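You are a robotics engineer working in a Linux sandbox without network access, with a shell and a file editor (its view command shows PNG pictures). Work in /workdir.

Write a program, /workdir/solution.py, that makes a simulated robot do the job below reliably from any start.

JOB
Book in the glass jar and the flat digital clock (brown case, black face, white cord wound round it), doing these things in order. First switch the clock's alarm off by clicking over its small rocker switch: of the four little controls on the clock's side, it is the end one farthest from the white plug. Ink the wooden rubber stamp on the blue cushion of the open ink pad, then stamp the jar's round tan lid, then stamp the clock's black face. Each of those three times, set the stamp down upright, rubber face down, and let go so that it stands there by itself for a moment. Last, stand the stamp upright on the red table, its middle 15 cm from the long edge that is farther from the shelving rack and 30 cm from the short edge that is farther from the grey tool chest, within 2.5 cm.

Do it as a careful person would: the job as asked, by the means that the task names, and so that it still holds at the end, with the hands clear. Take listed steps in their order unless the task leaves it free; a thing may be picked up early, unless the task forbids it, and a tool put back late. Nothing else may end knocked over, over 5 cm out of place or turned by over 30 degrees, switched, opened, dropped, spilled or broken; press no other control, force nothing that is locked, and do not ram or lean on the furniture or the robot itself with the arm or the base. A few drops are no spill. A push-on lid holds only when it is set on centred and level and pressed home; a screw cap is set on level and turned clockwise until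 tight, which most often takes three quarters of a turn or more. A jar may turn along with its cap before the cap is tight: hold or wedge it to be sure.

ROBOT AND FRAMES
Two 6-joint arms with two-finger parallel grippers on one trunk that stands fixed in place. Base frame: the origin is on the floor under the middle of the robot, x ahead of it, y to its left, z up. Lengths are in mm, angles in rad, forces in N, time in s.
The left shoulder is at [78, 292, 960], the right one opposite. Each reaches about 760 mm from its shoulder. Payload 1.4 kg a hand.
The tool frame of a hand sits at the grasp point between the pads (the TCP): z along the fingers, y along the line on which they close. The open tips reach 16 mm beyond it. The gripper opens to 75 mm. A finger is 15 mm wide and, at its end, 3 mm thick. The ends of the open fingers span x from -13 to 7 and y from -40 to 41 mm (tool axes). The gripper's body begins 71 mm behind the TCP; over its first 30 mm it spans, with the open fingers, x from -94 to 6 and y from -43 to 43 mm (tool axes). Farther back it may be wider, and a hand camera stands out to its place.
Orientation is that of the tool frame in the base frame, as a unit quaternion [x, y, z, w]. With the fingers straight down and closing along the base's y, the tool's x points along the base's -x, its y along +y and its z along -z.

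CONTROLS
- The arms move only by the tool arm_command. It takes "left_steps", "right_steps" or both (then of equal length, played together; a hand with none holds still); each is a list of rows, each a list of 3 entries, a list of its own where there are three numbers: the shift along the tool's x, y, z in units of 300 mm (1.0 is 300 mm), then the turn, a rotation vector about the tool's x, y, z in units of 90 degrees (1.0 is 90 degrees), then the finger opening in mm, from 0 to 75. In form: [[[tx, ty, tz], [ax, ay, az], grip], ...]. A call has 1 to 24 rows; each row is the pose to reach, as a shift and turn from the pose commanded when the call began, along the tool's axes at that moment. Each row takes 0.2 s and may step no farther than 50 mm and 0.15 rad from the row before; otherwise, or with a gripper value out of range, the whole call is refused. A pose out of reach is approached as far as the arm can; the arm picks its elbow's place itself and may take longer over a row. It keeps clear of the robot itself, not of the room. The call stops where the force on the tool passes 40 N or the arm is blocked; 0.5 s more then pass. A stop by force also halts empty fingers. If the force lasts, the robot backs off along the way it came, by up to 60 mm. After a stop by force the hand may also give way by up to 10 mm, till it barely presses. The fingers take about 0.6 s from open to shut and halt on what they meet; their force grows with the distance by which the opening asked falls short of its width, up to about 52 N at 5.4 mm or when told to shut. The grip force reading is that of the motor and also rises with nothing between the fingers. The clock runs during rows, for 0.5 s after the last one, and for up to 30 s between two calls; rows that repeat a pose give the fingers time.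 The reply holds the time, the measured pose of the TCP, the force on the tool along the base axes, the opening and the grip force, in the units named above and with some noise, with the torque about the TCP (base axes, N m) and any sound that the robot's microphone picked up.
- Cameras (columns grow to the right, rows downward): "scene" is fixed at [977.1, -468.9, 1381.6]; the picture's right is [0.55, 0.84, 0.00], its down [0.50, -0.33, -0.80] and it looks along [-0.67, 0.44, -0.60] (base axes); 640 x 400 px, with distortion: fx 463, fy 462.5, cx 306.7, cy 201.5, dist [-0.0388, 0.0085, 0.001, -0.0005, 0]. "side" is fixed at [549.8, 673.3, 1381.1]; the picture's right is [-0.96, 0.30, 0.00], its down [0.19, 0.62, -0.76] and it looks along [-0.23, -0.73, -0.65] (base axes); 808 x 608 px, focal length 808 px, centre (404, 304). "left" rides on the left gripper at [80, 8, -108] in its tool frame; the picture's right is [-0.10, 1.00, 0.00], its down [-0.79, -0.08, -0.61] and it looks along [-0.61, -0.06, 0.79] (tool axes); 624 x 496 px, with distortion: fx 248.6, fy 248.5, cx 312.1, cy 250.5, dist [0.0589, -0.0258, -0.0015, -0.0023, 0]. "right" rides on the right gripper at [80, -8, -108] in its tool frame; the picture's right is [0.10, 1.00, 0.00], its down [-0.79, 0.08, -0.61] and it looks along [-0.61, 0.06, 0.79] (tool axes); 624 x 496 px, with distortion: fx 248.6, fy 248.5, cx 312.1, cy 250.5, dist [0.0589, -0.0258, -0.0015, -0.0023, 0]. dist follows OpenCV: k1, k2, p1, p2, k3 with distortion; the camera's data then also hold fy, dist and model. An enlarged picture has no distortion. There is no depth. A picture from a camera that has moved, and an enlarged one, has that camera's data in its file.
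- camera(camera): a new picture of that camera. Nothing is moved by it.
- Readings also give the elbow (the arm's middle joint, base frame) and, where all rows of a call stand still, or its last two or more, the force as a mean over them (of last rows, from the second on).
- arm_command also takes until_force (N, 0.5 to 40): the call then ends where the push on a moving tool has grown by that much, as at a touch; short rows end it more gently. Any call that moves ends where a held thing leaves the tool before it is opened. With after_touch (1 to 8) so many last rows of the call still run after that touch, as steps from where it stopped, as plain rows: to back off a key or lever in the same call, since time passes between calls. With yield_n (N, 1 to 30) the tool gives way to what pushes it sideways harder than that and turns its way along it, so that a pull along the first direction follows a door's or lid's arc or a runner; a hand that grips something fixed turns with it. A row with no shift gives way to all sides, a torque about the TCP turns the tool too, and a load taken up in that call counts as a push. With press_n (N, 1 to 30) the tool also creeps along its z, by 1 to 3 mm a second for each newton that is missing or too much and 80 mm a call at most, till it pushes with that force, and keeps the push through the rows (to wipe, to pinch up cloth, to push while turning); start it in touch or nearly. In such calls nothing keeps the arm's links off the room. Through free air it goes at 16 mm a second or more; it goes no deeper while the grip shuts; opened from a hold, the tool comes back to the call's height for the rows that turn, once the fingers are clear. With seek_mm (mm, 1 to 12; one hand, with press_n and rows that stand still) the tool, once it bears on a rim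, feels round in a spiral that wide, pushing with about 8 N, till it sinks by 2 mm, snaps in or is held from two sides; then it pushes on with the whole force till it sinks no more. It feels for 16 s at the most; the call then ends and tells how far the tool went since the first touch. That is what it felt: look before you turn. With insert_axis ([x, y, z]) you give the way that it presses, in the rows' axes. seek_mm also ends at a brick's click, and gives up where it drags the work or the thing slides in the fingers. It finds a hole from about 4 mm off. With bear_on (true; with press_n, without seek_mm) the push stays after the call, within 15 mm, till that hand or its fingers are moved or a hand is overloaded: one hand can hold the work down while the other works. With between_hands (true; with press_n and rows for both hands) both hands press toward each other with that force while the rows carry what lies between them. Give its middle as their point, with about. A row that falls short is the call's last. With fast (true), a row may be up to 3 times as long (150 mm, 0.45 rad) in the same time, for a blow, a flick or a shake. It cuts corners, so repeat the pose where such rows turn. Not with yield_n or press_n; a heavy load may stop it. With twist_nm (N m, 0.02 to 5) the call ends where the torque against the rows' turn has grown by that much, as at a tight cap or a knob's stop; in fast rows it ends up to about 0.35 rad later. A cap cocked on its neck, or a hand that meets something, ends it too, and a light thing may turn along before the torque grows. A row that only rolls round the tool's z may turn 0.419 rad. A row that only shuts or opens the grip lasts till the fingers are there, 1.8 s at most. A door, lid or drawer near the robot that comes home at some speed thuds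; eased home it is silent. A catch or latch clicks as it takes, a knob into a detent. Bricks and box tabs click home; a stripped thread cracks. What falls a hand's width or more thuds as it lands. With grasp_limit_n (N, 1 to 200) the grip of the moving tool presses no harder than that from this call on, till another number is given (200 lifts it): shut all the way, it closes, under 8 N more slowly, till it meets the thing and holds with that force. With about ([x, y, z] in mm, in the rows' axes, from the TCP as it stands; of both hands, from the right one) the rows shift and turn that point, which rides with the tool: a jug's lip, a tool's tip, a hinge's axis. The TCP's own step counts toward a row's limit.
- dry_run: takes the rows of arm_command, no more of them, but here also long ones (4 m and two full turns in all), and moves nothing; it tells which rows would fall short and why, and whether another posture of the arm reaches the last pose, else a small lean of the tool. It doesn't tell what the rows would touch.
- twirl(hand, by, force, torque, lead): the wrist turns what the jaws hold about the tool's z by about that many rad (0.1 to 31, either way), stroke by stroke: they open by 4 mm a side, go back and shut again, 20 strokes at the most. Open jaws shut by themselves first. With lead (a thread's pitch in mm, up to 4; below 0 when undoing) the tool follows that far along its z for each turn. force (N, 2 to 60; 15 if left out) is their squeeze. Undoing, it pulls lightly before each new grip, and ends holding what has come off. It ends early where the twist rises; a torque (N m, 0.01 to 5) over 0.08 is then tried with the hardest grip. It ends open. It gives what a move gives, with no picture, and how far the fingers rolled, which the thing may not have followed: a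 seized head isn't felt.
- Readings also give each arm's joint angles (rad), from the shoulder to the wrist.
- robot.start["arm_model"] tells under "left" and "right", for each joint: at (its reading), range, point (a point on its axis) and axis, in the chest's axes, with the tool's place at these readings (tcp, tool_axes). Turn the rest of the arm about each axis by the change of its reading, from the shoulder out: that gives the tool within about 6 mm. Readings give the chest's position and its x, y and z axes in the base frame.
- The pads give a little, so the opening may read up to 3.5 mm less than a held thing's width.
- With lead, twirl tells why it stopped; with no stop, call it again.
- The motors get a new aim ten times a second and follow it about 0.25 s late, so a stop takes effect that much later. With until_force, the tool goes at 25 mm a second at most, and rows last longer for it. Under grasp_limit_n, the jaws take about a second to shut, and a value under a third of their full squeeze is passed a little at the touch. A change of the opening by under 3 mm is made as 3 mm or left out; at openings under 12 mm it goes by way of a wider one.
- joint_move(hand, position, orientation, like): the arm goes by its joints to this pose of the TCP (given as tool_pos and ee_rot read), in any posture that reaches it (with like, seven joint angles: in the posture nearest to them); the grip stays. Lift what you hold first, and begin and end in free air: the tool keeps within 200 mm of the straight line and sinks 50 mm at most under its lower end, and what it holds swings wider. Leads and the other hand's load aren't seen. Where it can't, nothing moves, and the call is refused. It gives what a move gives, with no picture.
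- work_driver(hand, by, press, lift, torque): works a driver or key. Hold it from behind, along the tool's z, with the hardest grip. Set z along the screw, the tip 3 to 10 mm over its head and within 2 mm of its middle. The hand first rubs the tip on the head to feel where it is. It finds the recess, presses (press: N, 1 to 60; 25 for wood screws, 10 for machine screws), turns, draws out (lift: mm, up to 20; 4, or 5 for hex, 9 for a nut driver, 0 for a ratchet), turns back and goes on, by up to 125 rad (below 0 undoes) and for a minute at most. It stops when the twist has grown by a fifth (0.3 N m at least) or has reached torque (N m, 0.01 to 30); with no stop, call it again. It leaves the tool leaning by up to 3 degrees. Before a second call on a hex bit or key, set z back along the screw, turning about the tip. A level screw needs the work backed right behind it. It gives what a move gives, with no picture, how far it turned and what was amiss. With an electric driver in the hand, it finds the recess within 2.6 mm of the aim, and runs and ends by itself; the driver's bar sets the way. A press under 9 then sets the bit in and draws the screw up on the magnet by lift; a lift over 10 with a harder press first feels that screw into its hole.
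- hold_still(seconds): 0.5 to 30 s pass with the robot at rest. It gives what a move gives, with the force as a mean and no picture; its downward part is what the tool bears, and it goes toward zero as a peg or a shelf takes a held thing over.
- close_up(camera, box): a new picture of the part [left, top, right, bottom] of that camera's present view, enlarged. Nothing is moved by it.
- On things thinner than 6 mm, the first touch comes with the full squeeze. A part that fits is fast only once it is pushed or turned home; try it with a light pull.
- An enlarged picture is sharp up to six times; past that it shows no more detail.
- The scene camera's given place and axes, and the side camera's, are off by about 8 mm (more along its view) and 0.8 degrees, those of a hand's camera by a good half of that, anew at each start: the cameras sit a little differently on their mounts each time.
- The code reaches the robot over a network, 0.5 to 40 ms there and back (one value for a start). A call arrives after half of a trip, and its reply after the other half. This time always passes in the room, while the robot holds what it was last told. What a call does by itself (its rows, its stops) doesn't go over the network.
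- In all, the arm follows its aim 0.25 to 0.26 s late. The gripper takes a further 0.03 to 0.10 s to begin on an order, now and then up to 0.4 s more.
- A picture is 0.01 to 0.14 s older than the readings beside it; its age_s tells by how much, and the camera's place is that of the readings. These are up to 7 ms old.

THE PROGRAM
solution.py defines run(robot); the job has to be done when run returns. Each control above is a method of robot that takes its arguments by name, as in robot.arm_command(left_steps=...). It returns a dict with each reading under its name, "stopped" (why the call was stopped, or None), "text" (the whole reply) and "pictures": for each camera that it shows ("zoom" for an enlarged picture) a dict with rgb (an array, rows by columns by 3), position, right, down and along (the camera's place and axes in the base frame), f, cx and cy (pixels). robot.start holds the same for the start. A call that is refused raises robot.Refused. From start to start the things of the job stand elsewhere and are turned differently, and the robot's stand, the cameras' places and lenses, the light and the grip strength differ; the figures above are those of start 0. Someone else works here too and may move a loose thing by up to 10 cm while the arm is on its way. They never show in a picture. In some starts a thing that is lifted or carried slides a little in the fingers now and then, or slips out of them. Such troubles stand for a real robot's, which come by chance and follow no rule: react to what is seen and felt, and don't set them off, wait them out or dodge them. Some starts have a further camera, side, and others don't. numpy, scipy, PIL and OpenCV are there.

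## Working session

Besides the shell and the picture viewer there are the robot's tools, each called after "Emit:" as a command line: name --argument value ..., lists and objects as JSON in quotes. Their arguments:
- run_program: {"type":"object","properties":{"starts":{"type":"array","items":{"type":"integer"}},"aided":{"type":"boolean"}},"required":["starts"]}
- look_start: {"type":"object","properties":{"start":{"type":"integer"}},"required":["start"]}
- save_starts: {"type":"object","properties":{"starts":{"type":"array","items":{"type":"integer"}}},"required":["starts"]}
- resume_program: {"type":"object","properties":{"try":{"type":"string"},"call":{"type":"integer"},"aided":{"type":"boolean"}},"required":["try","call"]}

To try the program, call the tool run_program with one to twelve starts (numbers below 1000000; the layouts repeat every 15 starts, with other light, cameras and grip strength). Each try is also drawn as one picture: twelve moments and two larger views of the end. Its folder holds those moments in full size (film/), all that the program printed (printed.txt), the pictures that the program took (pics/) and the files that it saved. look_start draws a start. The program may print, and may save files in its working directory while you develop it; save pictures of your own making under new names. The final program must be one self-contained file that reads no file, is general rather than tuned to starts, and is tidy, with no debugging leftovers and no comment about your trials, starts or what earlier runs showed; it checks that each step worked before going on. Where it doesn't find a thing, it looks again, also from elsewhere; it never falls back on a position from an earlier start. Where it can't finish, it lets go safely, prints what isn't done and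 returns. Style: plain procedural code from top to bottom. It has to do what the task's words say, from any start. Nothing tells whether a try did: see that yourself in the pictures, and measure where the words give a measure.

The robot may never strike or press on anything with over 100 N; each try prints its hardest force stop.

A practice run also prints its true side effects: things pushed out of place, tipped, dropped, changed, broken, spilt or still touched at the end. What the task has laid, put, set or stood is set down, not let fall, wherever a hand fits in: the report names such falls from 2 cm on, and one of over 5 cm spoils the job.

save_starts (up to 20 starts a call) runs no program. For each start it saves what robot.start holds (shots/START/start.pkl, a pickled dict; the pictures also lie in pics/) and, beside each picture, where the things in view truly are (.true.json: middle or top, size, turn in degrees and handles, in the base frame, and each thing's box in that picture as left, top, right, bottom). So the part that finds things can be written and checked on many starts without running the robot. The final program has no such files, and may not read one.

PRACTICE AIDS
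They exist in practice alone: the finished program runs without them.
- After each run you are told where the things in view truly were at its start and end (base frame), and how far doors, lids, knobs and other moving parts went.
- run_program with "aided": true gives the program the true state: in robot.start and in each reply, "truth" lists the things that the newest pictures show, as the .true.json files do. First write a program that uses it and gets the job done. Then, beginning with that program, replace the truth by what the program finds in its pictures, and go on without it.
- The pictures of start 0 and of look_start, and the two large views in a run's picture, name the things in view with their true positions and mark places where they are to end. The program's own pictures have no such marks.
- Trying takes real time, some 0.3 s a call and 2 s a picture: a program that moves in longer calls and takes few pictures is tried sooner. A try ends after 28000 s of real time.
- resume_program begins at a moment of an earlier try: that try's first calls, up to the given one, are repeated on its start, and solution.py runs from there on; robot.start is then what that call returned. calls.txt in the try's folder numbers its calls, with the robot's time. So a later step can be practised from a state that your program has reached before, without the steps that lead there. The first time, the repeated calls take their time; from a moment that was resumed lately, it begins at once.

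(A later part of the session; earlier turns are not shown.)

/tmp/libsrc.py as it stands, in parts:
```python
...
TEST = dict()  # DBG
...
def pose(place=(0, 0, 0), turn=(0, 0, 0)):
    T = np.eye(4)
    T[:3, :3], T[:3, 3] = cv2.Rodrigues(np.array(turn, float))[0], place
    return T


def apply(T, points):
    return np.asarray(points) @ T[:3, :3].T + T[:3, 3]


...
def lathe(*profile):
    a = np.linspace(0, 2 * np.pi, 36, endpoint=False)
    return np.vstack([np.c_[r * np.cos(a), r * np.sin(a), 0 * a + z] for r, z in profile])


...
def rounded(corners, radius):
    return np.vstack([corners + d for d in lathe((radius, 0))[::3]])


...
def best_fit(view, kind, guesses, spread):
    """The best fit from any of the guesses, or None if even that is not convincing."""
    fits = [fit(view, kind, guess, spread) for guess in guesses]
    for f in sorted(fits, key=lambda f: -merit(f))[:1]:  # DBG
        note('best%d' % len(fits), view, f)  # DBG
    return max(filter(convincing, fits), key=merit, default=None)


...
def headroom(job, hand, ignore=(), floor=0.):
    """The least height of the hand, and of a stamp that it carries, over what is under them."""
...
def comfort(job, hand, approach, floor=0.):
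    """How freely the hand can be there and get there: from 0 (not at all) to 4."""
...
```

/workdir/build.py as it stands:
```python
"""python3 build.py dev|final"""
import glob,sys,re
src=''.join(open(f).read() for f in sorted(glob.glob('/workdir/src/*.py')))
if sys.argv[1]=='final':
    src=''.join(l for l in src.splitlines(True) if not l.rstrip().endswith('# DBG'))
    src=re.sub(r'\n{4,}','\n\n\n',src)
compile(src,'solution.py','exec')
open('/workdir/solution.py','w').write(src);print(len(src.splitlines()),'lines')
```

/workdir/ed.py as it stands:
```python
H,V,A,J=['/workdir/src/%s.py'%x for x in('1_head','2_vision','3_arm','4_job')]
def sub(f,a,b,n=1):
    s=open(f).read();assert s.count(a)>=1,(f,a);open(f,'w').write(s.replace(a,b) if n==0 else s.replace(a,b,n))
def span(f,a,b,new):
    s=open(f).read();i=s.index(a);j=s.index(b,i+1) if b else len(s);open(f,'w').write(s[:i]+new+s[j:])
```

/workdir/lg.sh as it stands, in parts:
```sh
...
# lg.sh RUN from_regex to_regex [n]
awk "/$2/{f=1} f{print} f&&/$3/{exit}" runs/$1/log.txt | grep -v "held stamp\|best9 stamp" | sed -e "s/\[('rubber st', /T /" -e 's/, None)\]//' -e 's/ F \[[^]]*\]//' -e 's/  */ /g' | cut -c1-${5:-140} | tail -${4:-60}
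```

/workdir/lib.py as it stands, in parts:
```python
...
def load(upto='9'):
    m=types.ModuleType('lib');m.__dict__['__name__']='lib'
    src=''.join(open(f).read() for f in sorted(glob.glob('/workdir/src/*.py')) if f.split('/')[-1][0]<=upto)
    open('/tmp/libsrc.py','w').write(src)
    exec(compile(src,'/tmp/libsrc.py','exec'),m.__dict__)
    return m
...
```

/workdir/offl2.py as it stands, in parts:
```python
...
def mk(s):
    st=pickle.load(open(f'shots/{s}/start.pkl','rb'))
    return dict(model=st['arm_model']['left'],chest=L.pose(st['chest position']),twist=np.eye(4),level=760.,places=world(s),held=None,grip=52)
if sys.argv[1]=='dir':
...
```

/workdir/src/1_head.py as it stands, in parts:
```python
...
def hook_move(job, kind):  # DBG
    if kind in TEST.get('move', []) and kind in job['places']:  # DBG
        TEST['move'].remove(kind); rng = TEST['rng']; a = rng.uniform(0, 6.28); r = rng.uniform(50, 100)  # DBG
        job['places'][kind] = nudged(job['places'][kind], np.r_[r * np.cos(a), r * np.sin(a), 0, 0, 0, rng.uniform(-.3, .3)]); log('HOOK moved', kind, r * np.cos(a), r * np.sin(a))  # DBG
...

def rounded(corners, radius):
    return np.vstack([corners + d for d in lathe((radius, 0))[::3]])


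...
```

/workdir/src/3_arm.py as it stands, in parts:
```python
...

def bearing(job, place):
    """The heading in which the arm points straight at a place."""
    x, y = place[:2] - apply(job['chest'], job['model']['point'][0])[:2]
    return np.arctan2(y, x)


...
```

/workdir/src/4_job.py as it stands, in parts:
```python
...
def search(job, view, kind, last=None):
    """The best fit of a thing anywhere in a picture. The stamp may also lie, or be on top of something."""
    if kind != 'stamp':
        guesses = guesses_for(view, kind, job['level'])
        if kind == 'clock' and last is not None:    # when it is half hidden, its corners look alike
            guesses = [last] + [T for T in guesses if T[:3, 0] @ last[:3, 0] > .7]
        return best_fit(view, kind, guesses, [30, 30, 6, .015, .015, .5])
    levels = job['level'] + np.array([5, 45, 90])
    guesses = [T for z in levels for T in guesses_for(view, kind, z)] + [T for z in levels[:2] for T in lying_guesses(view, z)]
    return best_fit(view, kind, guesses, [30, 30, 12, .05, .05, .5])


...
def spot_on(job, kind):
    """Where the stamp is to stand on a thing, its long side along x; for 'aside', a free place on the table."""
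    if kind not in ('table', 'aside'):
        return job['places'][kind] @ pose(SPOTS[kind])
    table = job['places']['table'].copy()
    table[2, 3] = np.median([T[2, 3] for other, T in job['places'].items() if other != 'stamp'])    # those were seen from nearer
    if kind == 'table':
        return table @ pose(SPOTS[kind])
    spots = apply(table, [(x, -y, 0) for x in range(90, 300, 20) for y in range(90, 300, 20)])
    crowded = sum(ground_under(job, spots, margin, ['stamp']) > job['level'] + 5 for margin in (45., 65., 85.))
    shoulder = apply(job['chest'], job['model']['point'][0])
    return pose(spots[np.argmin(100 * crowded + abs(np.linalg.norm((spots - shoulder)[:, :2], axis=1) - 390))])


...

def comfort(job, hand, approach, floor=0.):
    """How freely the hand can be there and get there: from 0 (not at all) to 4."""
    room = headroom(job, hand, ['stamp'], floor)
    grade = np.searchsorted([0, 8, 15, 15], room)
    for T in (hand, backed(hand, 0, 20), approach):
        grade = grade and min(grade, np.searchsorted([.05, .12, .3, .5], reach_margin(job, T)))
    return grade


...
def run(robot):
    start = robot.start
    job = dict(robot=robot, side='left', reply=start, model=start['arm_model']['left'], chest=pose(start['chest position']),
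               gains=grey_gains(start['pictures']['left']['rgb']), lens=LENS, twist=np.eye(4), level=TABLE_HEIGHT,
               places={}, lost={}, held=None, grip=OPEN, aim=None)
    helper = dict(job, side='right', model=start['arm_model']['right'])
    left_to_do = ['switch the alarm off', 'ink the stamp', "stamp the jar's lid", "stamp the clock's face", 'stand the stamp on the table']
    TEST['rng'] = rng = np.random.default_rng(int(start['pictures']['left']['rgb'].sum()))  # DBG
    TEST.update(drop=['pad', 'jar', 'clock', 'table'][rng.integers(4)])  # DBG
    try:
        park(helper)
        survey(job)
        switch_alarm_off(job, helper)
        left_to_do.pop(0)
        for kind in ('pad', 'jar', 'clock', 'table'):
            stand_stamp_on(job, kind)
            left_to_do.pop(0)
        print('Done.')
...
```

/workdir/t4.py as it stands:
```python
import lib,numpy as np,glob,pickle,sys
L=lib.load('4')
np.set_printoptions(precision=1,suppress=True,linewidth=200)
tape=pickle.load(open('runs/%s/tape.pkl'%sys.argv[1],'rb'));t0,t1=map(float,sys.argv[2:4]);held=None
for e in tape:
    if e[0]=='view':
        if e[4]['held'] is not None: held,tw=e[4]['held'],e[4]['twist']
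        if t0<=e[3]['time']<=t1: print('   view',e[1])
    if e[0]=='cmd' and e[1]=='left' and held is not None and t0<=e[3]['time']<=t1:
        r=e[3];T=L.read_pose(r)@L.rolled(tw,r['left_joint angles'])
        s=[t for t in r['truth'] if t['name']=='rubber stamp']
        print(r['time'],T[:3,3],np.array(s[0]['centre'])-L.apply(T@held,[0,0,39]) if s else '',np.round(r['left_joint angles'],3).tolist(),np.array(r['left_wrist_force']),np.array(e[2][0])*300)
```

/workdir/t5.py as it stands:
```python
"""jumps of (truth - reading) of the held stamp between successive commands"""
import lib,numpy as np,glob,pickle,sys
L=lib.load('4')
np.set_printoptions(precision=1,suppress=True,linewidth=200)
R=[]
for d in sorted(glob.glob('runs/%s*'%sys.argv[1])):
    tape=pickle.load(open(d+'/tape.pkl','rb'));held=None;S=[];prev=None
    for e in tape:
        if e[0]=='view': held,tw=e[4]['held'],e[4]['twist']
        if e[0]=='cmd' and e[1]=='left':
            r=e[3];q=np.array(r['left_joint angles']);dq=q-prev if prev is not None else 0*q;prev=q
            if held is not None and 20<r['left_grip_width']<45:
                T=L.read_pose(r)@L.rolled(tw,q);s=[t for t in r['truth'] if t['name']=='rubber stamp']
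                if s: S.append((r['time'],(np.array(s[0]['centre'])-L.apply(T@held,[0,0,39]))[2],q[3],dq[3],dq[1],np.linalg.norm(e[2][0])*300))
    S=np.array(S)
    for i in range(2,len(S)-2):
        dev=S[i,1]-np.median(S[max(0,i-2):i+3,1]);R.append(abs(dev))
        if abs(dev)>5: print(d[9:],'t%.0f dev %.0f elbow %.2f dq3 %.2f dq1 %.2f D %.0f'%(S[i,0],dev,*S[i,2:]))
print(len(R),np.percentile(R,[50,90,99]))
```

View /workdir/v/a.png

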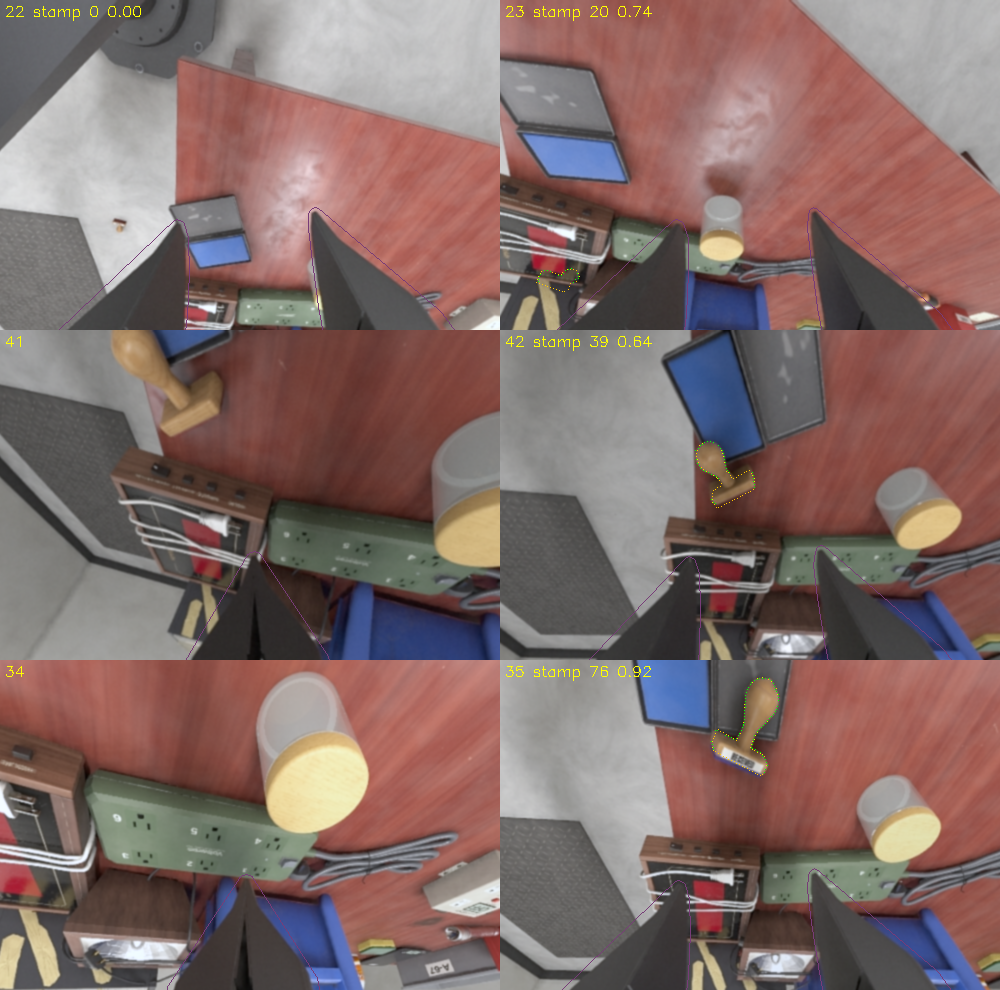

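```bash
cd /workdir && cat > p.py <<'EOF'
from ed import *
sub(J,'''    return best_fit(view, kind, guesses, [30, 30, 12, .05, .05, .5])
''','''    return best_fit(view, kind, [T for T in guesses if radius(job, T[:3, 3]) < 780], [30, 30, 12, .12, .12, .5])
''')
sub(A,'''def bearing(job, place):
    """The heading in which the arm points straight at a place."""
    x, y = place[:2] - apply(job['chest'], job['model']['point'][0])[:2]
    return np.arctan2(y, x)
''','''def from_shoulder(job, place):
    return (place - apply(job['chest'], job['model']['point'][0]))[:2]


def bearing(job, place):
    """The heading in which the arm points straight at a place."""
    return np.arctan2(*from_shoulder(job, place)[::-1])


def radius(job, place):
    return np.linalg.norm(from_shoulder(job, place))
''')
sub(J,'''    shoulder = apply(job['chest'], job['model']['point'][0])
    return pose(spots[np.argmin(100 * crowded + abs(np.linalg.norm((spots - shoulder)[:, :2], axis=1) - 390))])
''','''    return pose(spots[np.argmin(100 * crowded + [abs(radius(job, spot) - 390) for spot in spots])])
''')
sub(H,'''def rounded(corners, radius):
    return np.vstack([corners + d for d in lathe((radius, 0))[::3]])''','''def rounded(corners, by):
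    return np.vstack([corners + d for d in lathe((by, 0))[::3]])''')
sub(J,'''def comfort(job, hand, approach, floor=0.):
    """How freely the hand can be there and get there: from 0 (not at all) to 4."""
    room = headroom(job, hand, ['stamp'], floor)
    grade = np.searchsorted([0, 8, 15, 15], room)
''','''def comfort(job, hand, approach, floor=0.):
    """How freely the hand can be there and get there: from 0 (not at all) to 4. At a pinch it may graze the pad."""
    grade = np.searchsorted([0, 8, 15, 15], headroom(job, hand, ['stamp'], floor))
    grade = grade or int(headroom(job, hand, ['stamp', 'pad'], floor) > 0)
''')
sub(H,"    if kind in TEST.get('move', []) and kind in job['places']:  # DBG","    if kind in TEST.get('move', []) and kind in job['places'] and (kind != 'stamp' or TEST['rng'].uniform() < .5):  # DBG")
sub(J,"    TEST.update(drop=['pad', 'jar', 'clock', 'table'][rng.integers(4)])  # DBG\n","    TEST.update(move=['stamp', 'stamp', ['pad', 'jar', 'clock'][rng.integers(3)], 'pad'])  # DBG\n")
EOF
python3 p.py && python3 build.py dev && sed -i "s/places=world(s),held/places=world(s),lost={},held/" offl2.py && python3 offl2.py rand | tail -12
```

```text
1169 lines
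none 9 dir -83 r 500 jar 273 clock 27 padclear 99 t0.6
none 14 dir -8 r 672 jar 196 clock -69 padclear 99 t1.7
none 7 dir 137 r 579 jar 74 clock 68 padclear 30 t1.1
none 0 dir -117 r 604 jar 154 clock -1 padclear 99 t2.2
none 4 dir 40 r 566 jar 74 clock 28 padclear 99 t0.8
none 5 dir -19 r 699 jar 210 clock -83 padclear 99 t1.1
none 9 dir -96 r 509 jar 214 clock 26 padclear 99 t0.6
none 14 dir -117 r 568 jar 182 clock 22 padclear 60 t0.6
none 3 dir -122 r 642 jar 162 clock 4 padclear 55 t0.8
none 7 dir -114 r 563 jar 207 clock 33 padclear 40 t0.6
none 13 dir 80 r 479 jar 60 clock 149 padclear 99 t0.6
{'aside0': 10, 'None40': 10, 'none': 11, 'None20': 6, 'aside15': 22, 'None0': 31}
```

Emit:
run_program --starts '[22,23,25,26,27]' --aided true

```text
start 22: the program ran to its end; ended at 354 s after 210 calls; force stops 0; side effects: none; picture: runs/020_start22/film.png
truly, at the start (base frame, mm): alarm switch middle [505.0, -65.0, 786.0], turned to 12.0 degrees (shut -12.0, open 12.0); rubber stamp middle [530.0, 177.0, 799.0], turned -135.0 degrees; ink pad top [485.0, 90.0, 774.0], turned 122.0 degrees; lid middle [643.0, 205.0, 837.0], turned -135.0 degrees; digital clock middle [621.0, -126.0, 785.0], turned -135.0 degrees; red table top [1150.0, 421.0, 760.0], turned -135.0 degrees; ink pad middle [454.0, 71.0, 768.0], turned 122.0 degrees; frosted glass jar middle [643.0, 205.0, 797.0], turned -135.0 degrees; minute button middle [548.0, -23.0, 786.0], slid to -0.0 (shut 0.0, open 2.0); hour button middle [572.0, 1.0, 786.0], slid to -0.0 (shut 0.0, open 2.0); alarm set button middle [528.0, -43.0, 786.0], slid to -0.0 (shut 0.0, open 2.0); clock plug middle [579.0, -27.0, 814.0], turned -42.0 degrees; number 6 strip outlet middle [652.0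, 42.0, 789.0], slid to -0.0 (shut 0.0, open 0.0)
truly, at the end (base frame, mm): alarm switch middle [505.0, -65.0, 786.0], turned to -12.0 degrees (shut -12.0, open 12.0); rubber stamp middle [567.0, 289.0, 799.0], turned 80.0 degrees; ink pad top [485.0, 90.0, 774.0], turned 122.0 degrees; lid middle [643.0, 205.0, 837.0], turned -135.0 degrees; digital clock middle [621.0, -126.0, 785.0], turned -135.0 degrees; red table top [1150.0, 421.0, 760.0], turned -135.0 degrees; ink pad middle [454.0, 71.0, 768.0], turned 122.0 degrees; frosted glass jar middle [643.0, 205.0, 797.0], turned -135.0 degrees; hour button middle [572.0, 1.0, 786.0], slid to -0.0 (shut 0.0, open 2.0); minute button middle [548.0, -23.0, 786.0], slid to -0.0 (shut 0.0, open 2.0); clock plug middle [579.0, -27.0, 814.0], turned -42.0 degrees; alarm set button middle [528.0, -43.0, 786.0], slid to -0.0 (shut 0.0, open 2.0); number 6 strip outlet middle [652.0, 42.0, 789.0], slid to -0.0 (shut 0.0, open 0.0); number 5 strip outlet middle [694.0, 99.0, 789.0], slid to -0.0 (shut 0.0, open 0.0); number 4 strip outlet middle [737.0, 157.0, 789.0], slid to -0.0 (shut 0.0, open 0.0); power strip middle [719.0, 84.0, 779.0], turned -127.0 degrees
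truly, parts that move: alarm switch turns from -12 (shut) to 12 (open) degrees: 12 at the start, -12 to 12 on the way, -12 at the end; minute button slides from 0 (shut) to 2 (open) mm: -0 at the start, -0 to -0 on the way, -0 at the end; hour button slides from 0 (shut) to 2 (open) mm: -0 at the start, -0 to -0 on the way, -0 at the end; alarm set button slides from 0 (shut) to 2 (open) mm: -0 at the start, -0 to -0 on the way, -0 at the end; number 6 strip outlet slides from 0 (shut) to 0 (open) mm: -0 at the start, -0 to -0 on the way, -0 at the end; number 5 strip outlet slides from 0 (shut) to 0 (open) mm: -0 at the start, -0 to -0 on the way, -0 at the end; number 3 strip outlet slides from 0 (shut) to 0 (open) mm: -0 at the start, -0 to -0 on the way, -0 at the end; flash rate dial turns from 0 (shut) to 270 (open) degrees: 0 at the start, 0 to 0 on the way, 0 at the end
Done.

start 23: the program ran to its end; ended at 330 s after 206 calls; force stops 0; side effects: none; picture: runs/020_start23/film.png
truly, at the start (base frame, mm): alarm switch middle [399.0, -100.0, 786.0], turned to 12.0 degrees (shut -12.0, open 12.0); rubber stamp middle [424.0, 142.0, 799.0], turned -135.0 degrees; ink pad top [321.0, 56.0, 774.0], turned 58.0 degrees; lid middle [537.0, 170.0, 837.0], turned -135.0 degrees; digital clock middle [515.0, -161.0, 785.0], turned -135.0 degrees; red table top [1044.0, 386.0, 760.0], turned -135.0 degrees; ink pad middle [290.0, 75.0, 768.0], turned 58.0 degrees; frosted glass jar middle [537.0, 170.0, 797.0], turned -135.0 degrees; hour button middle [466.0, -35.0, 786.0], slid to -0.0 (shut 0.0, open 2.0); clock plug middle [473.0, -62.0, 814.0], turned -42.0 degrees; minute button middle [442.0, -58.0, 786.0], slid to -0.0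 (shut 0.0, open 2.0); alarm set button middle [422.0, -78.0, 786.0], slid to -0.0 (shut 0.0, open 2.0); number 6 strip outlet middle [546.0, 7.0, 789.0], slid to -0.0 (shut 0.0, open 0.0); number 5 strip outlet middle [588.0, 64.0, 789.0], slid to -0.0 (shut 0.0, open 0.0); number 4 strip outlet middle [631.0, 121.0, 789.0], slid to -0.0 (shut 0.0, open 0.0); power strip middle [613.0, 49.0, 779.0], turned -127.0 degrees
truly, at the end (base frame, mm): alarm switch middle [401.0, -101.0, 786.0], turned to -12.0 degrees (shut -12.0, open 12.0); rubber stamp middle [456.0, 259.0, 799.0], turned -87.0 degrees; ink pad top [321.0, 56.0, 774.0], turned 58.0 degrees; lid middle [537.0, 170.0, 837.0], turned -135.0 degrees; digital clock middle [518.0, -162.0, 785.0], turned -135.0 degrees; red table top [1044.0, 386.0, 760.0], turned -135.0 degrees; ink pad middle [290.0, 75.0, 768.0], turned 58.0 degrees; frosted glass jar middle [537.0, 170.0, 797.0], turned -135.0 degrees; hour button middle [467.0, -35.0, 786.0], slid to -0.0 (shut 0.0, open 2.0); minute button middle [443.0, -59.0, 786.0], slid to -0.0 (shut 0.0, open 2.0); clock plug middle [474.0, -63.0, 814.0], turned -42.0 degrees; alarm set button middle [424.0, -79.0, 786.0], slid to -0.0 (shut 0.0, open 2.0); number 6 strip outlet middle [546.0, 7.0, 789.0], slid to -0.0 (shut 0.0, open 0.0); number 5 strip outlet middle [588.0, 64.0, 789.0], slid to -0.0 (shut 0.0, open 0.0); number 4 strip outlet middle [631.0, 121.0, 789.0], slid to -0.0 (shut 0.0, open 0.0); power strip middle [613.0, 49.0, 779.0], turned -127.0 degrees
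truly, parts that move: alarm switch turns from -12 (shut) to 12 (open) degrees: 12 at the start, -12 to 12 on the way, -12 at the end; hour button slides from 0 (shut) to 2 (open) mm: -0 at the start, -0 to -0 on the way, -0 at the end; minute button slides from 0 (shut) to 2 (open) mm: -0 at the start, -0 to -0 on the way, -0 at the end; alarm set button slides from 0 (shut) to 2 (open) mm: -0 at the start, -0 to -0 on the way, -0 at the end; number 6 strip outlet slides from 0 (shut) to 0 (open) mm: -0 at the start, -0 to -0 on the way, -0 at the end; number 5 strip outlet slides from 0 (shut) to 0 (open) mm: -0 at the start, -0 to -0 on the way, -0 at the end; number 4 strip outlet slides from 0 (shut) to 0 (open) mm: -0 at the start, -0 to -0 on the way, -0 at the end; number 3 strip outlet slides from 0 (shut) to 0 (open) mm: -0 at the start, -0 to -0 on the way, -0 at the end
Done.

start 25: the program ran to its end; ended at 349 s after 206 calls; force stops 0; side effects: none; picture: runs/020_start25/film.png
truly, at the start (base frame, mm): alarm switch middle [434.0, -136.0, 786.0], turned to 12.0 degrees (shut -12.0, open 12.0); rubber stamp middle [460.0, 106.0, 799.0], turned -135.0 degrees; ink pad top [367.0, 69.0, 774.0], turned 131.0 degrees; lid middle [573.0, 134.0, 837.0], turned -135.0 degrees; digital clock middle [551.0, -196.0, 785.0], turned -135.0 degrees; ink pad middle [340.0, 45.0, 768.0], turned 131.0 degrees; alarm set button middle [457.0, -113.0, 786.0], slid to -0.0 (shut 0.0, open 2.0); clock plug middle [509.0, -97.0, 814.0], turned -42.0 degrees; minute button middle [477.0, -94.0, 786.0], slid to -0.0 (shut 0.0, open 2.0); hour button middle [502.0, -70.0, 786.0], slid to -0.0 (shut 0.0, open 2.0); clock cord middle [527.0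, -176.0, 792.0]; number 6 strip outlet middle [581.0, -29.0, 789.0], slid to -0.0 (shut 0.0, open 0.0); flash rate dial middle [649.0, -184.0, 838.0], turned to 0.0 degrees (shut 0.0, open 270.0); frosted glass jar middle [573.0, 134.0, 797.0], turned -135.0 degrees; number 3 strip outlet middle [628.0, -63.0, 789.0], slid to -0.0 (shut 0.0, open 0.0); strobe plug middle [688.0, -186.0, 888.0], turned 19.0 degrees
truly, at the end (base frame, mm): alarm switch middle [434.0, -135.0, 786.0], turned to -12.0 degrees (shut -12.0, open 12.0); rubber stamp middle [490.0, 224.0, 799.0], turned 81.0 degrees; ink pad top [367.0, 69.0, 774.0], turned 131.0 degrees; lid middle [573.0, 134.0, 837.0], turned -135.0 degrees; digital clock middle [551.0, -196.0, 785.0], turned -135.0 degrees; red table top [1079.0, 351.0, 760.0], turned -135.0 degrees; ink pad middle [340.0, 45.0, 768.0], turned 131.0 degrees; frosted glass jar middle [573.0, 134.0, 797.0], turned -135.0 degrees; hour button middle [502.0, -70.0, 786.0], slid to -0.0 (shut 0.0, open 2.0); minute button middle [477.0, -94.0, 786.0], slid to -0.0 (shut 0.0, open 2.0); clock plug middle [508.0, -97.0, 814.0], turned -42.0 degrees; alarm set button middle [457.0, -114.0, 786.0], slid to -0.0 (shut 0.0, open 2.0); number 6 strip outlet middle [581.0, -29.0, 789.0], slid to -0.0 (shut 0.0, open 0.0); number 5 strip outlet middle [624.0, 29.0, 789.0], slid to -0.0 (shut 0.0, open 0.0); number 4 strip outlet middle [666.0, 86.0, 789.0], slid to -0.0 (shut 0.0, open 0.0); clock cord middle [527.0, -176.0, 792.0]
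truly, parts that move: alarm switch turns from -12 (shut) to 12 (open) degrees: 12 at the start, -12 to 12 on the way, -12 at the end; alarm set button slides from 0 (shut) to 2 (open) mm: -0 at the start, -0 to -0 on the way, -0 at the end; minute button slides from 0 (shut) to 2 (open) mm: -0 at the start, -0 to -0 on the way, -0 at the end; hour button slides from 0 (shut) to 2 (open) mm: -0 at the start, -0 to -0 on the way, -0 at the end; number 6 strip outlet slides from 0 (shut) to 0 (open) mm: -0 at the start, -0 to -0 on the way, -0 at the end; flash rate dial turns from 0 (shut) to 270 (open) degrees: 0 at the start, 0 to 0 on the way, 0 at the end; number 3 strip outlet slides from 0 (shut) to 0 (open) mm: -0 at the start, -0 to -0 on the way, -0 at the end; number 5 strip outlet slides from 0 (shut) to 0 (open) mm: -0 at the start, -0 to -0 on the way, -0 at the end
Done.

start 26: the program ran to its end; ended at 321 s after 191 calls; force stops 0; side effects: none; picture: runs/020_start26/film.png
truly, at the start (base frame, mm): alarm switch middle [434.0, -65.0, 786.0], turned to 12.0 degrees (shut -12.0, open 12.0); rubber stamp middle [460.0, 177.0, 799.0], turned -135.0 degrees; ink pad top [295.0, 120.0, 774.0], turned -128.0 degrees; lid middle [573.0, 205.0, 837.0], turned -135.0 degrees; digital clock middle [551.0, -126.0, 785.0], turned -135.0 degrees; red table top [1079.0, 421.0, 760.0], turned -135.0 degrees; ink pad middle [324.0, 98.0, 768.0], turned -128.0 degrees; minute button middle [477.0, -23.0, 786.0], slid to -0.0 (shut 0.0, open 2.0); alarm set button middle [457.0, -43.0, 786.0], slid to -0.0 (shut 0.0, open 2.0); clock plug middle [509.0, -26.0, 814.0], turned -42.0 degrees; frosted glass jar middle [573.0, 205.0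, 797.0], turned -135.0 degrees; number 6 strip outlet middle [581.0, 42.0, 789.0], slid to -0.0 (shut 0.0, open 0.0); number 5 strip outlet middle [624.0, 99.0, 789.0], slid to -0.0 (shut 0.0, open 0.0); clock cord middle [527.0, -105.0, 792.0]; upright masking tape strip middle [686.0, -284.0, 862.0], turned -132.0 degrees; power strip middle [649.0, 85.0, 779.0], turned -127.0 degrees
truly, at the end (base frame, mm): alarm switch middle [434.0, -65.0, 786.0], turned to -12.0 degrees (shut -12.0, open 12.0); rubber stamp middle [492.0, 296.0, 799.0], turned -87.0 degrees; ink pad top [295.0, 120.0, 774.0], turned -128.0 degrees; lid middle [573.0, 205.0, 837.0], turned -135.0 degrees; digital clock middle [551.0, -126.0, 785.0], turned -135.0 degrees; red table top [1079.0, 421.0, 760.0], turned -135.0 degrees; ink pad middle [324.0, 98.0, 768.0], turned -128.0 degrees; frosted glass jar middle [573.0, 205.0, 797.0], turned -135.0 degrees; hour button middle [502.0, 1.0, 786.0], slid to -0.0 (shut 0.0, open 2.0); minute button middle [477.0, -23.0, 786.0], slid to -0.0 (shut 0.0, open 2.0); clock plug middle [508.0, -27.0, 814.0], turned -43.0 degrees; alarm set button middle [457.0, -43.0, 786.0], slid to -0.0 (shut 0.0, open 2.0); number 6 strip outlet middle [581.0, 42.0, 789.0], slid to -0.0 (shut 0.0, open 0.0); number 5 strip outlet middle [624.0, 99.0, 789.0], slid to -0.0 (shut 0.0, open 0.0); number 4 strip outlet middle [666.0, 157.0, 789.0], slid to -0.0 (shut 0.0, open 0.0); power strip middle [649.0, 85.0, 779.0], turned -127.0 degrees
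truly, parts that move: alarm switch turns from -12 (shut) to 12 (open) degrees: 12 at the start, -12 to 12 on the way, -12 at the end; minute button slides from 0 (shut) to 2 (open) mm: -0 at the start, -0 to -0 on the way, -0 at the end; alarm set button slides from 0 (shut) to 2 (open) mm: -0 at the start, -0 to -0 on the way, -0 at the end; number 6 strip outlet slides from 0 (shut) to 0 (open) mm: -0 at the start, -0 to -0 on the way, -0 at the end; number 5 strip outlet slides from 0 (shut) to 0 (open) mm: -0 at the start, -0 to -0 on the way, -0 at the end; number 3 strip outlet slides from 0 (shut) to 0 (open) mm: -0 at the start, -0 to -0 on the way, -0 at the end; hour button slides from 0 (shut) to 2 (open) mm: -0 at the start, -0 to -0 on the way, -0 at the end; flash rate dial turns from 0 (shut) to 270 (open) degrees: 0 at the start, 0 to 0 on the way, 0 at the end
Done.

start 27: the program ran to its end; ended at 335 s after 201 calls; force stops 0; side effects: none; picture: runs/020_start27/film.png
truly, at the start (base frame, mm): alarm switch middle [469.0, -100.0, 786.0], turned to 12.0 degrees (shut -12.0, open 12.0); rubber stamp middle [495.0, 142.0, 799.0], turned -135.0 degrees; ink pad top [373.0, 109.0, 774.0], turned -161.0 degrees; lid middle [608.0, 170.0, 837.0], turned -135.0 degrees; digital clock middle [586.0, -161.0, 785.0], turned -135.0 degrees; red table top [1115.0, 386.0, 760.0], turned -135.0 degrees; ink pad middle [385.0, 75.0, 768.0], turned -161.0 degrees; frosted glass jar middle [608.0, 170.0, 797.0], turned -135.0 degrees; hour button middle [537.0, -34.0, 786.0], slid to -0.0 (shut 0.0, open 2.0); minute button middle [513.0, -58.0, 786.0], slid to -0.0 (shut 0.0, open 2.0); clock plug middle [544.0, -62.0, 814.0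], turned -42.0 degrees; alarm set button middle [493.0, -78.0, 786.0], slid to -0.0 (shut 0.0, open 2.0); number 6 strip outlet middle [616.0, 7.0, 789.0], slid to -0.0 (shut 0.0, open 0.0); number 5 strip outlet middle [659.0, 64.0, 789.0], slid to -0.0 (shut 0.0, open 0.0)
truly, at the end (base frame, mm): alarm switch middle [470.0, -100.0, 786.0], turned to -12.0 degrees (shut -12.0, open 12.0); rubber stamp middle [523.0, 260.0, 799.0], turned -99.0 degrees; ink pad top [373.0, 109.0, 774.0], turned -161.0 degrees; lid middle [608.0, 170.0, 837.0], turned -135.0 degrees; digital clock middle [586.0, -161.0, 785.0], turned -135.0 degrees; red table top [1115.0, 386.0, 760.0], turned -135.0 degrees; ink pad middle [385.0, 75.0, 768.0], turned -161.0 degrees; frosted glass jar middle [608.0, 170.0, 797.0], turned -135.0 degrees; hour button middle [537.0, -35.0, 786.0], slid to -0.0 (shut 0.0, open 2.0); minute button middle [513.0, -59.0, 786.0], slid to -0.0 (shut 0.0, open 2.0); clock plug middle [544.0, -62.0, 814.0], turned -42.0 degrees; alarm set button middle [493.0, -78.0, 786.0], slid to -0.0 (shut 0.0, open 2.0); number 6 strip outlet middle [616.0, 7.0, 789.0], slid to -0.0 (shut 0.0, open 0.0); number 5 strip outlet middle [659.0, 64.0, 789.0], slid to -0.0 (shut 0.0, open 0.0); number 4 strip outlet middle [702.0, 121.0, 789.0], slid to -0.0 (shut 0.0, open 0.0); power strip middle [684.0, 49.0, 779.0], turned -127.0 degrees
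truly, parts that move: alarm switch turns from -12 (shut) to 12 (open) degrees: 12 at the start, -12 to 12 on the way, -12 at the end; hour button slides from 0 (shut) to 2 (open) mm: -0 at the start, -0 to -0 on the way, -0 at the end; minute button slides from 0 (shut) to 2 (open) mm: -0 at the start, -0 to -0 on the way, -0 at the end; alarm set button slides from 0 (shut) to 2 (open) mm: -0 at the start, -0 to -0 on the way, -0 at the end; number 6 strip outlet slides from 0 (shut) to 0 (open) mm: -0 at the start, -0 to -0 on the way, -0 at the end; number 5 strip outlet slides from 0 (shut) to 0 (open) mm: -0 at the start, -0 to -0 on the way, -0 at the end; number 3 strip outlet slides from 0 (shut) to 0 (open) mm: -0 at the start, -0 to -0 on the way, -0 at the end; number 4 strip outlet slides from 0 (shut) to 0 (open) mm: -0 at the start, -0 to -0 on the way, -0 at the end
Done.
```

```bash
cd /workdir; python3 sm.py 020 2000 | sed -E 's/ \([^)]*\) \([^>]*>/>/g; s/(<HOOK moved [a-z]+ -?[0-9]+)[.0-9]* (-?[0-9]+)[.0-9]*/\1 \2/g; s/ t[0-9.]+>/>/g' | cut -c1-620; python3 t5.py 020 | tail -4
```

```text
start22 t 354.3 R0.84/0.52 click@10 !!["right hand out of reach,(t92.3) R0.53/0.62 <HOOK moved pad -95 -18> <MOVED pad> <NOT SET pad True> pad[ 0.3 -2. -1.2] <HOOK moved stamp 11 63> <MOVED stamp> <HOOK moved stamp -42 62> <MOVED stamp> <HOOK moved jar 30 55> <MOVED jar> <NOT SET jar True> jar[ 2.5 -0.8 -1.9] clock[ 0.6 -5.8 -1.6] table[2.5 0.2 1. ] M0.45 [ 4.9 -6.9 -0.1] true 6 -7
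start23 t 330.4 R0.91/0.54 click@10 R0.46/0.64 <HOOK moved stamp -52 -69> <MOVED stamp> <HOOK moved stamp 40 32> <MOVED stamp> <HOOK moved pad -92 -26> <MOVED pad> <NOT SET pad True> pad[-1. -4.2 2.2] <HOOK moved jar 38 53> <MOVED jar> <NOT SET jar True> jar[ 0. -0.8 -1.6] clock[-0.4 -2.2 -0.7] table[ 0.7 -1.3 -4.7] M0.45 [ 3.9 0.5 -2.5] true 6 0
start25 t 348.9 R0.83/0.52 click@8 R0.44/0.6 <HOOK moved stamp 7 53> <MOVED stamp> <HOOK moved pad -74 25> <MOVED pad> <NOT SET pad True> <HOOK moved pad 72 -64> <MOVED pad> <NOT SET pad True> pad[-1. -0.4 -0.9] <HOOK moved stamp -48 -12> <MOVED stamp> jar[-1.2 3.9 -0.6] clock[-1.9 -1.5 -0.7] table[ 0.9 -1. -0.4] M0.45 [ 6.6 0.2 -0.3] 
start26 t 321.3 R0.72/0.41 click@8 R0.38/0.45 <HOOK moved stamp 10 -95> <MOVED stamp> <HOOK moved stamp -16 84> <MOVED stamp> <HOOK moved pad -24 63> !!["left hand out of reach, (t136.2) !!["left hand out of reach, (t140.7) <MOVED pad> <NOT SET pad True> pad[-0.9 -1.9 1.3] <HOOK moved jar -26 -73> <MOVED jar> <NOT SET jar True> jar[-0.5 1.5 -3.4] !!["left hand out of reach, (t240.5) !!["left hand out of reach, (t241.8) !!["left hand out of reach, (t243.3) !!["left hand out of reach, (t244.5) !!["left hand out of reach, (t247.0) !!["left hand out of reach, (t248.0) clock[-0.8 7.9 0.1] table[ 2.2 -2.2 -4.7] M0.45 [
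start27 t 334.9 R0.7/0.4 click@10 R0.45/0.56 <HOOK moved stamp 58 -12> <MOVED stamp> <HOOK moved pad 33 -61> <MOVED pad> <NOT SET pad True> pad[ 4.2 -3.2 -1.8] <HOOK moved stamp -66 48> <MOVED stamp> jar[ 1. 1.6 -2.5] <HOOK moved clock -55 -19> <MOVED clock> <NOT SET clock True> clock[ 1.9 -2.2 -0. ] table[ 2.1 -0.1 -4.1] M0.45 [ 1. 4.9 -3.7] true 4 4
start22 t221 dev -5 elbow 1.70 dq3 -0.24 dq1 -0.13 D 101
277 [0.2 0.7 2.3]
```

View /workdir/runs/020_start23/film.png

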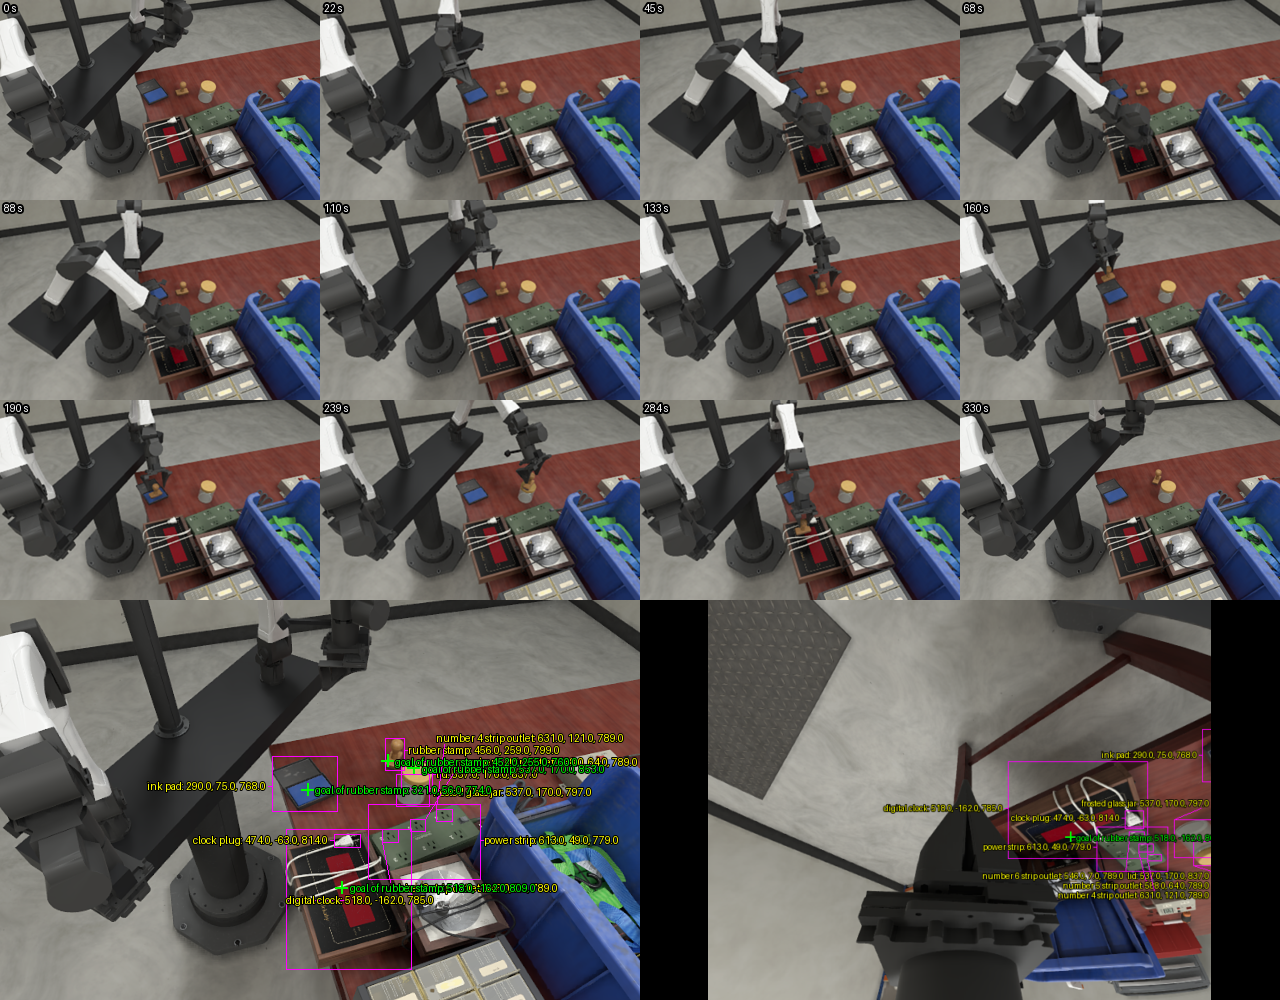

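```bash
cd /workdir && ls shots/0 shots/0/pics; python3 - <<'EOF'
import json,glob
d=json.load(open(glob.glob('/workdir/shots/0/pics/*scene*.true.json')[0]))
print(type(d), list(d.keys()) if isinstance(d,dict) else len(d))
L=d if isinstance(d,list) else [v for v in d.values() if isinstance(v,list)][0]
for t in L:
    if 'goal' in json.dumps(t) or t.get('name') in('digital clock','rubber stamp','ink pad','lid','clock cord'): print(t)
EOF
grep -n "out of reach" runs/020_start26/log.txt | cut -c1-250 | tail -7; grep -n "out of reach" runs/020_start22/log.txt | cut -c1-250
```

```text
shots/0:
pics
start.pkl

shots/0/pics:
000_left.json
000_left.png
000_left.true.json
000_right.json
000_right.png
000_right.true.json
000_scene.json
000_scene.png
000_scene.true.json
000_side.json
000_side.png
000_side.true.json
<class 'dict'> ['time_s', 'things']
{'name': 'rubber stamp', 'centre': [495.0, 142.0, 799.0], 'size': [62.0, 32.0, 78.0], 'yaw': -135.0, 'tilt': 0, 'foot_top_z': [760.0, 838.0], 'handles': [[495.0, 142.0, 821.0]], 'box': [416, 193, 447, 231]}
{'name': 'ink pad', 'top': [367.0, 229.0, 774.0], 'size': [96.0, 58.0], 'yaw': -163.0}
{'name': 'lid', 'centre': [608.0, 170.0, 837.0], 'size': [70.0, 70.0, 25.0], 'yaw': -135.0, 'tilt': 0, 'foot_top_z': [824.0, 850.0], 'box': [472, 203, 515, 236]}
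{'name': 'digital clock', 'centre': [586.0, -161.0, 785.0], 'size': [178.0, 246.0, 50.0], 'yaw': -135.0, 'tilt': 0, 'foot_top_z': [760.0, 810.0], 'box': [262, 242, 400, 393]}
{'name': 'ink pad', 'centre': [377.0, 194.0, 768.0], 'size': [110.0, 144.0, 16.0], 'yaw': -163.0, 'tilt': 0, 'foot_top_z': [760.0, 776.0], 'box': [373, 162, 447, 213]}
146:   !! ["left hand out of reach, approached as far as the arm can: row 2 (row 2: the arm would meet the robot's body; short by 3.0 mm and 0.0 rad)"] None
281:   !! ["left hand out of reach, approached as far as the arm can: row 4 (row 4: the arm can't take that pose from this posture; short by 3.0 mm and 0.017 rad)"] None
288:   !! ["left hand out of reach, approached as far as the arm can: row 3 (row 3: the arm can't take that pose from this posture; short by 4.0 mm and 0.0 rad)"] None
290:   !! ["left hand out of reach, approached as far as the arm can: row 3 (row 3: the arm can't take that pose from this posture; short by 3.0 mm and 0.0 rad)"] None
292:   !! ["left hand out of reach, approached as far as the arm can: row 3 (row 3: the arm can't take that pose from this posture; short by 4.0 mm and 0.0 rad)"] None
295:   !! ["left hand out of reach, approached as far as the arm can: row 2 (row 2: the arm can't take that pose from this posture; short by 3.0 mm and 0.0 rad)"] None
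297:   !! ["left hand out of reach, approached as far as the arm can: row 3 (row 3: the arm can't take that pose from this posture; short by 3.0 mm and 0.0 rad)"] None
103:   !! ["right hand out of reach, approached as far as the arm can: row 12 (row 12: the arm can't take that pose from this posture; short by 6.0 mm and 0.0 rad)"] None
```

```bash
cd /workdir && sed -n 270,303p runs/020_start26/log.txt | grep -v "held stamp\|best9 stamp\|look \|!!" | sed -e "s/\[('rubber st', /T /" -e 's/, None)\]//' -e 's/  */ /g' -e 's/ w [0-9.]* / /' -e 's/ # .*//' | cut -c1-150; python3 t4.py 020_start26 232 250 | cut -c1-110; grep ^PLAN runs/020_start26/log.txt
```

```text
 in hand: knob [-3.5 -0.2 -5.3] axis [-39.3 0.1] T [572.0, 207.0, 916.0], -102.0, 0
 travel 1 [5]
 movel 18 (461.3 -51.5 916.1 yaw -43.1 lean 39.3) err [1.1 1.6 9.1] [-0.4 -1.7 0.4] F [-4.8 3.7 -2. ] el 1.35 t 234.8
 in hand: knob [ 5.8 0.6 -11.4] axis [-28.8 1.6] T [459.0, -55.0, 913.0], -135.0, 1
 near clock (556.5 -122.1 755.3 yaw 45.3 lean 0.2) 309 0.65
 travel 1 [1]
 movel 24 (501.2 -89.3 872.6 yaw -39.2 lean 28.9) err [-3.5 2.5 9.8] [-1.1 -1.2 -1.6] F [ 3. -1.5 0.6] el 0.34 t 240.5
 movel 7 (501.2 -89.3 872.6 yaw -39.2 lean 28.9) err [-4.2 2.9 2.7] [-0.7 -0.5 -1. ] F [ 1.1 -0.4 0.8] el 0.33 t 241.8
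 in hand: knob [ 5.3 0.9 -10.9] axis [-28.4 1.9] T [489.0, -89.0, 860.0], -132.0, 10
 near clock (557.7 -121.9 758.1 yaw 45.3 lean 0.4) 460 0.67
 movel 4 (499.6 -88.0 872.8 yaw -41.1 lean 29.0) err [-3.9 3. -3.2] [-0.2 0.2 0.8] F [-2.8 2.6 -0.7] el 0.33 t 243.3
 movel 4 (499.1 -87.4 867.1 yaw -41.1 lean 28.7) err [-2.1 1. 4.9] [-0.6 -0.5 0.5] F [-3.8 4.6 0.1] el 0.31 t 244.5
 movel 4 (499.6 -88.0 869.5 yaw -41.2 lean 28.9) err [-3.5 2.5 -5.5] [0. 0.1 0.4] F [ 5.2 -5. -1.7] el 0.38 t 245.7
 movel 4 (499.3 -87.6 861.5 yaw -41.4 lean 28.6) err [-1.8 1.9 4.2] [-0.4 -0.4 0.4] F [ 3.2 -2.2 -1.6] el 0.34 t 247.0
 movel 4 (499.8 -87.7 863.2 yaw -41.4 lean 28.7) err [-2.6 2. 2.1] [-0.2 -0.2 0.4] F [ 0.9 -0.9 0.4] el 0.35 t 248.0
 movel 4 (499.7 -87.7 862.8 yaw -41.5 lean 28.7) err [-1.3 1.3 3.4] [-0.4 -0.5 0.2] F [ 0.4 -0.2 0.8] el 0.32 t 249.2
 movel 4 (500.2 -88.0 863.7 yaw -41.6 lean 28.8) err [-1. 2. -0.3] [-0.3 -0.4 0.1] F [ 2.8 -1.2 1.3] el 0.34 t 250.6
 lowered [15.7 10. 12.4 4.4 6.1 5.7 6.6 3.8] [ 2.8 -1.2 1.3]
234.8 [462.4 -49.9 925.2] [-4.6 -3.5  5. ] [0.716, 0.604, 0.0, 1.349, 0.524, 1.546, -0.089] [-4.8  3.7 -2. ] [
   view 38
240.5 [497.7 -86.8 882.4] [-2.4 -7.3  6.5] [0.731, 1.215, 0.0, 0.34, 1.103, 1.592, -0.035] [ 3.  -1.5  0.6] [-
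241.8 [497.  -86.4 875.3] [-5.5 -4.8  0.5] [0.731, 1.236, 0.0, 0.325, 1.112, 1.592, -0.024] [ 1.1 -0.4  0.8] [
   view 39
243.3 [495.7 -85.  869.6] [  0.2 -10.   -0.3] [0.731, 1.244, 0.0, 0.326, 1.114, 1.592, -0.026] [-2.8  2.6 -0.7
244.5 [497.  -86.4 872. ] [  2.8 -12.6   1.4] [0.731, 1.248, 0.0, 0.312, 1.115, 1.592, -0.03] [-3.8  4.6  0.1]
245.7 [496.1 -85.5 864. ] [-0.3 -8.7 -0.8] [0.733, 1.229, 0.0, 0.379, 1.077, 1.593, -0.035] [ 5.2 -5.  -1.7] [
247.0 [497.5 -85.7 865.7] [-0.8 -9.4 -0.4] [0.731, 1.243, 0.0, 0.344, 1.094, 1.592, -0.038] [ 3.2 -2.2 -1.6] [
248.0 [497.2 -85.7 865.3] [-0.5 -9.5 -0. ] [0.731, 1.244, 0.0, 0.346, 1.094, 1.592, -0.04] [ 0.9 -0.9  0.4] [-
249.2 [498.4 -86.4 866.2] [ 0.2 -9.7  0.2] [0.731, 1.257, 0.0, 0.319, 1.103, 1.592, -0.045] [ 0.4 -0.2  0.8] [
PLAN pad [ 0.  32.   0.   5.7 32. ] 4 0
PLAN pad [-20.1  36.    0.   19.1  36. ] 4 0
PLAN pad [-10.   36.    0.   15.8  36. ] 4 0
PLAN jar [ 0. 32. 72. -5. 32.] 4 0
PLAN clock [ 0.  40.   0.  -1.9 40. ] 4 0
PLAN table [ 0.  40.  48.   4.8 40. ] 4 0
```

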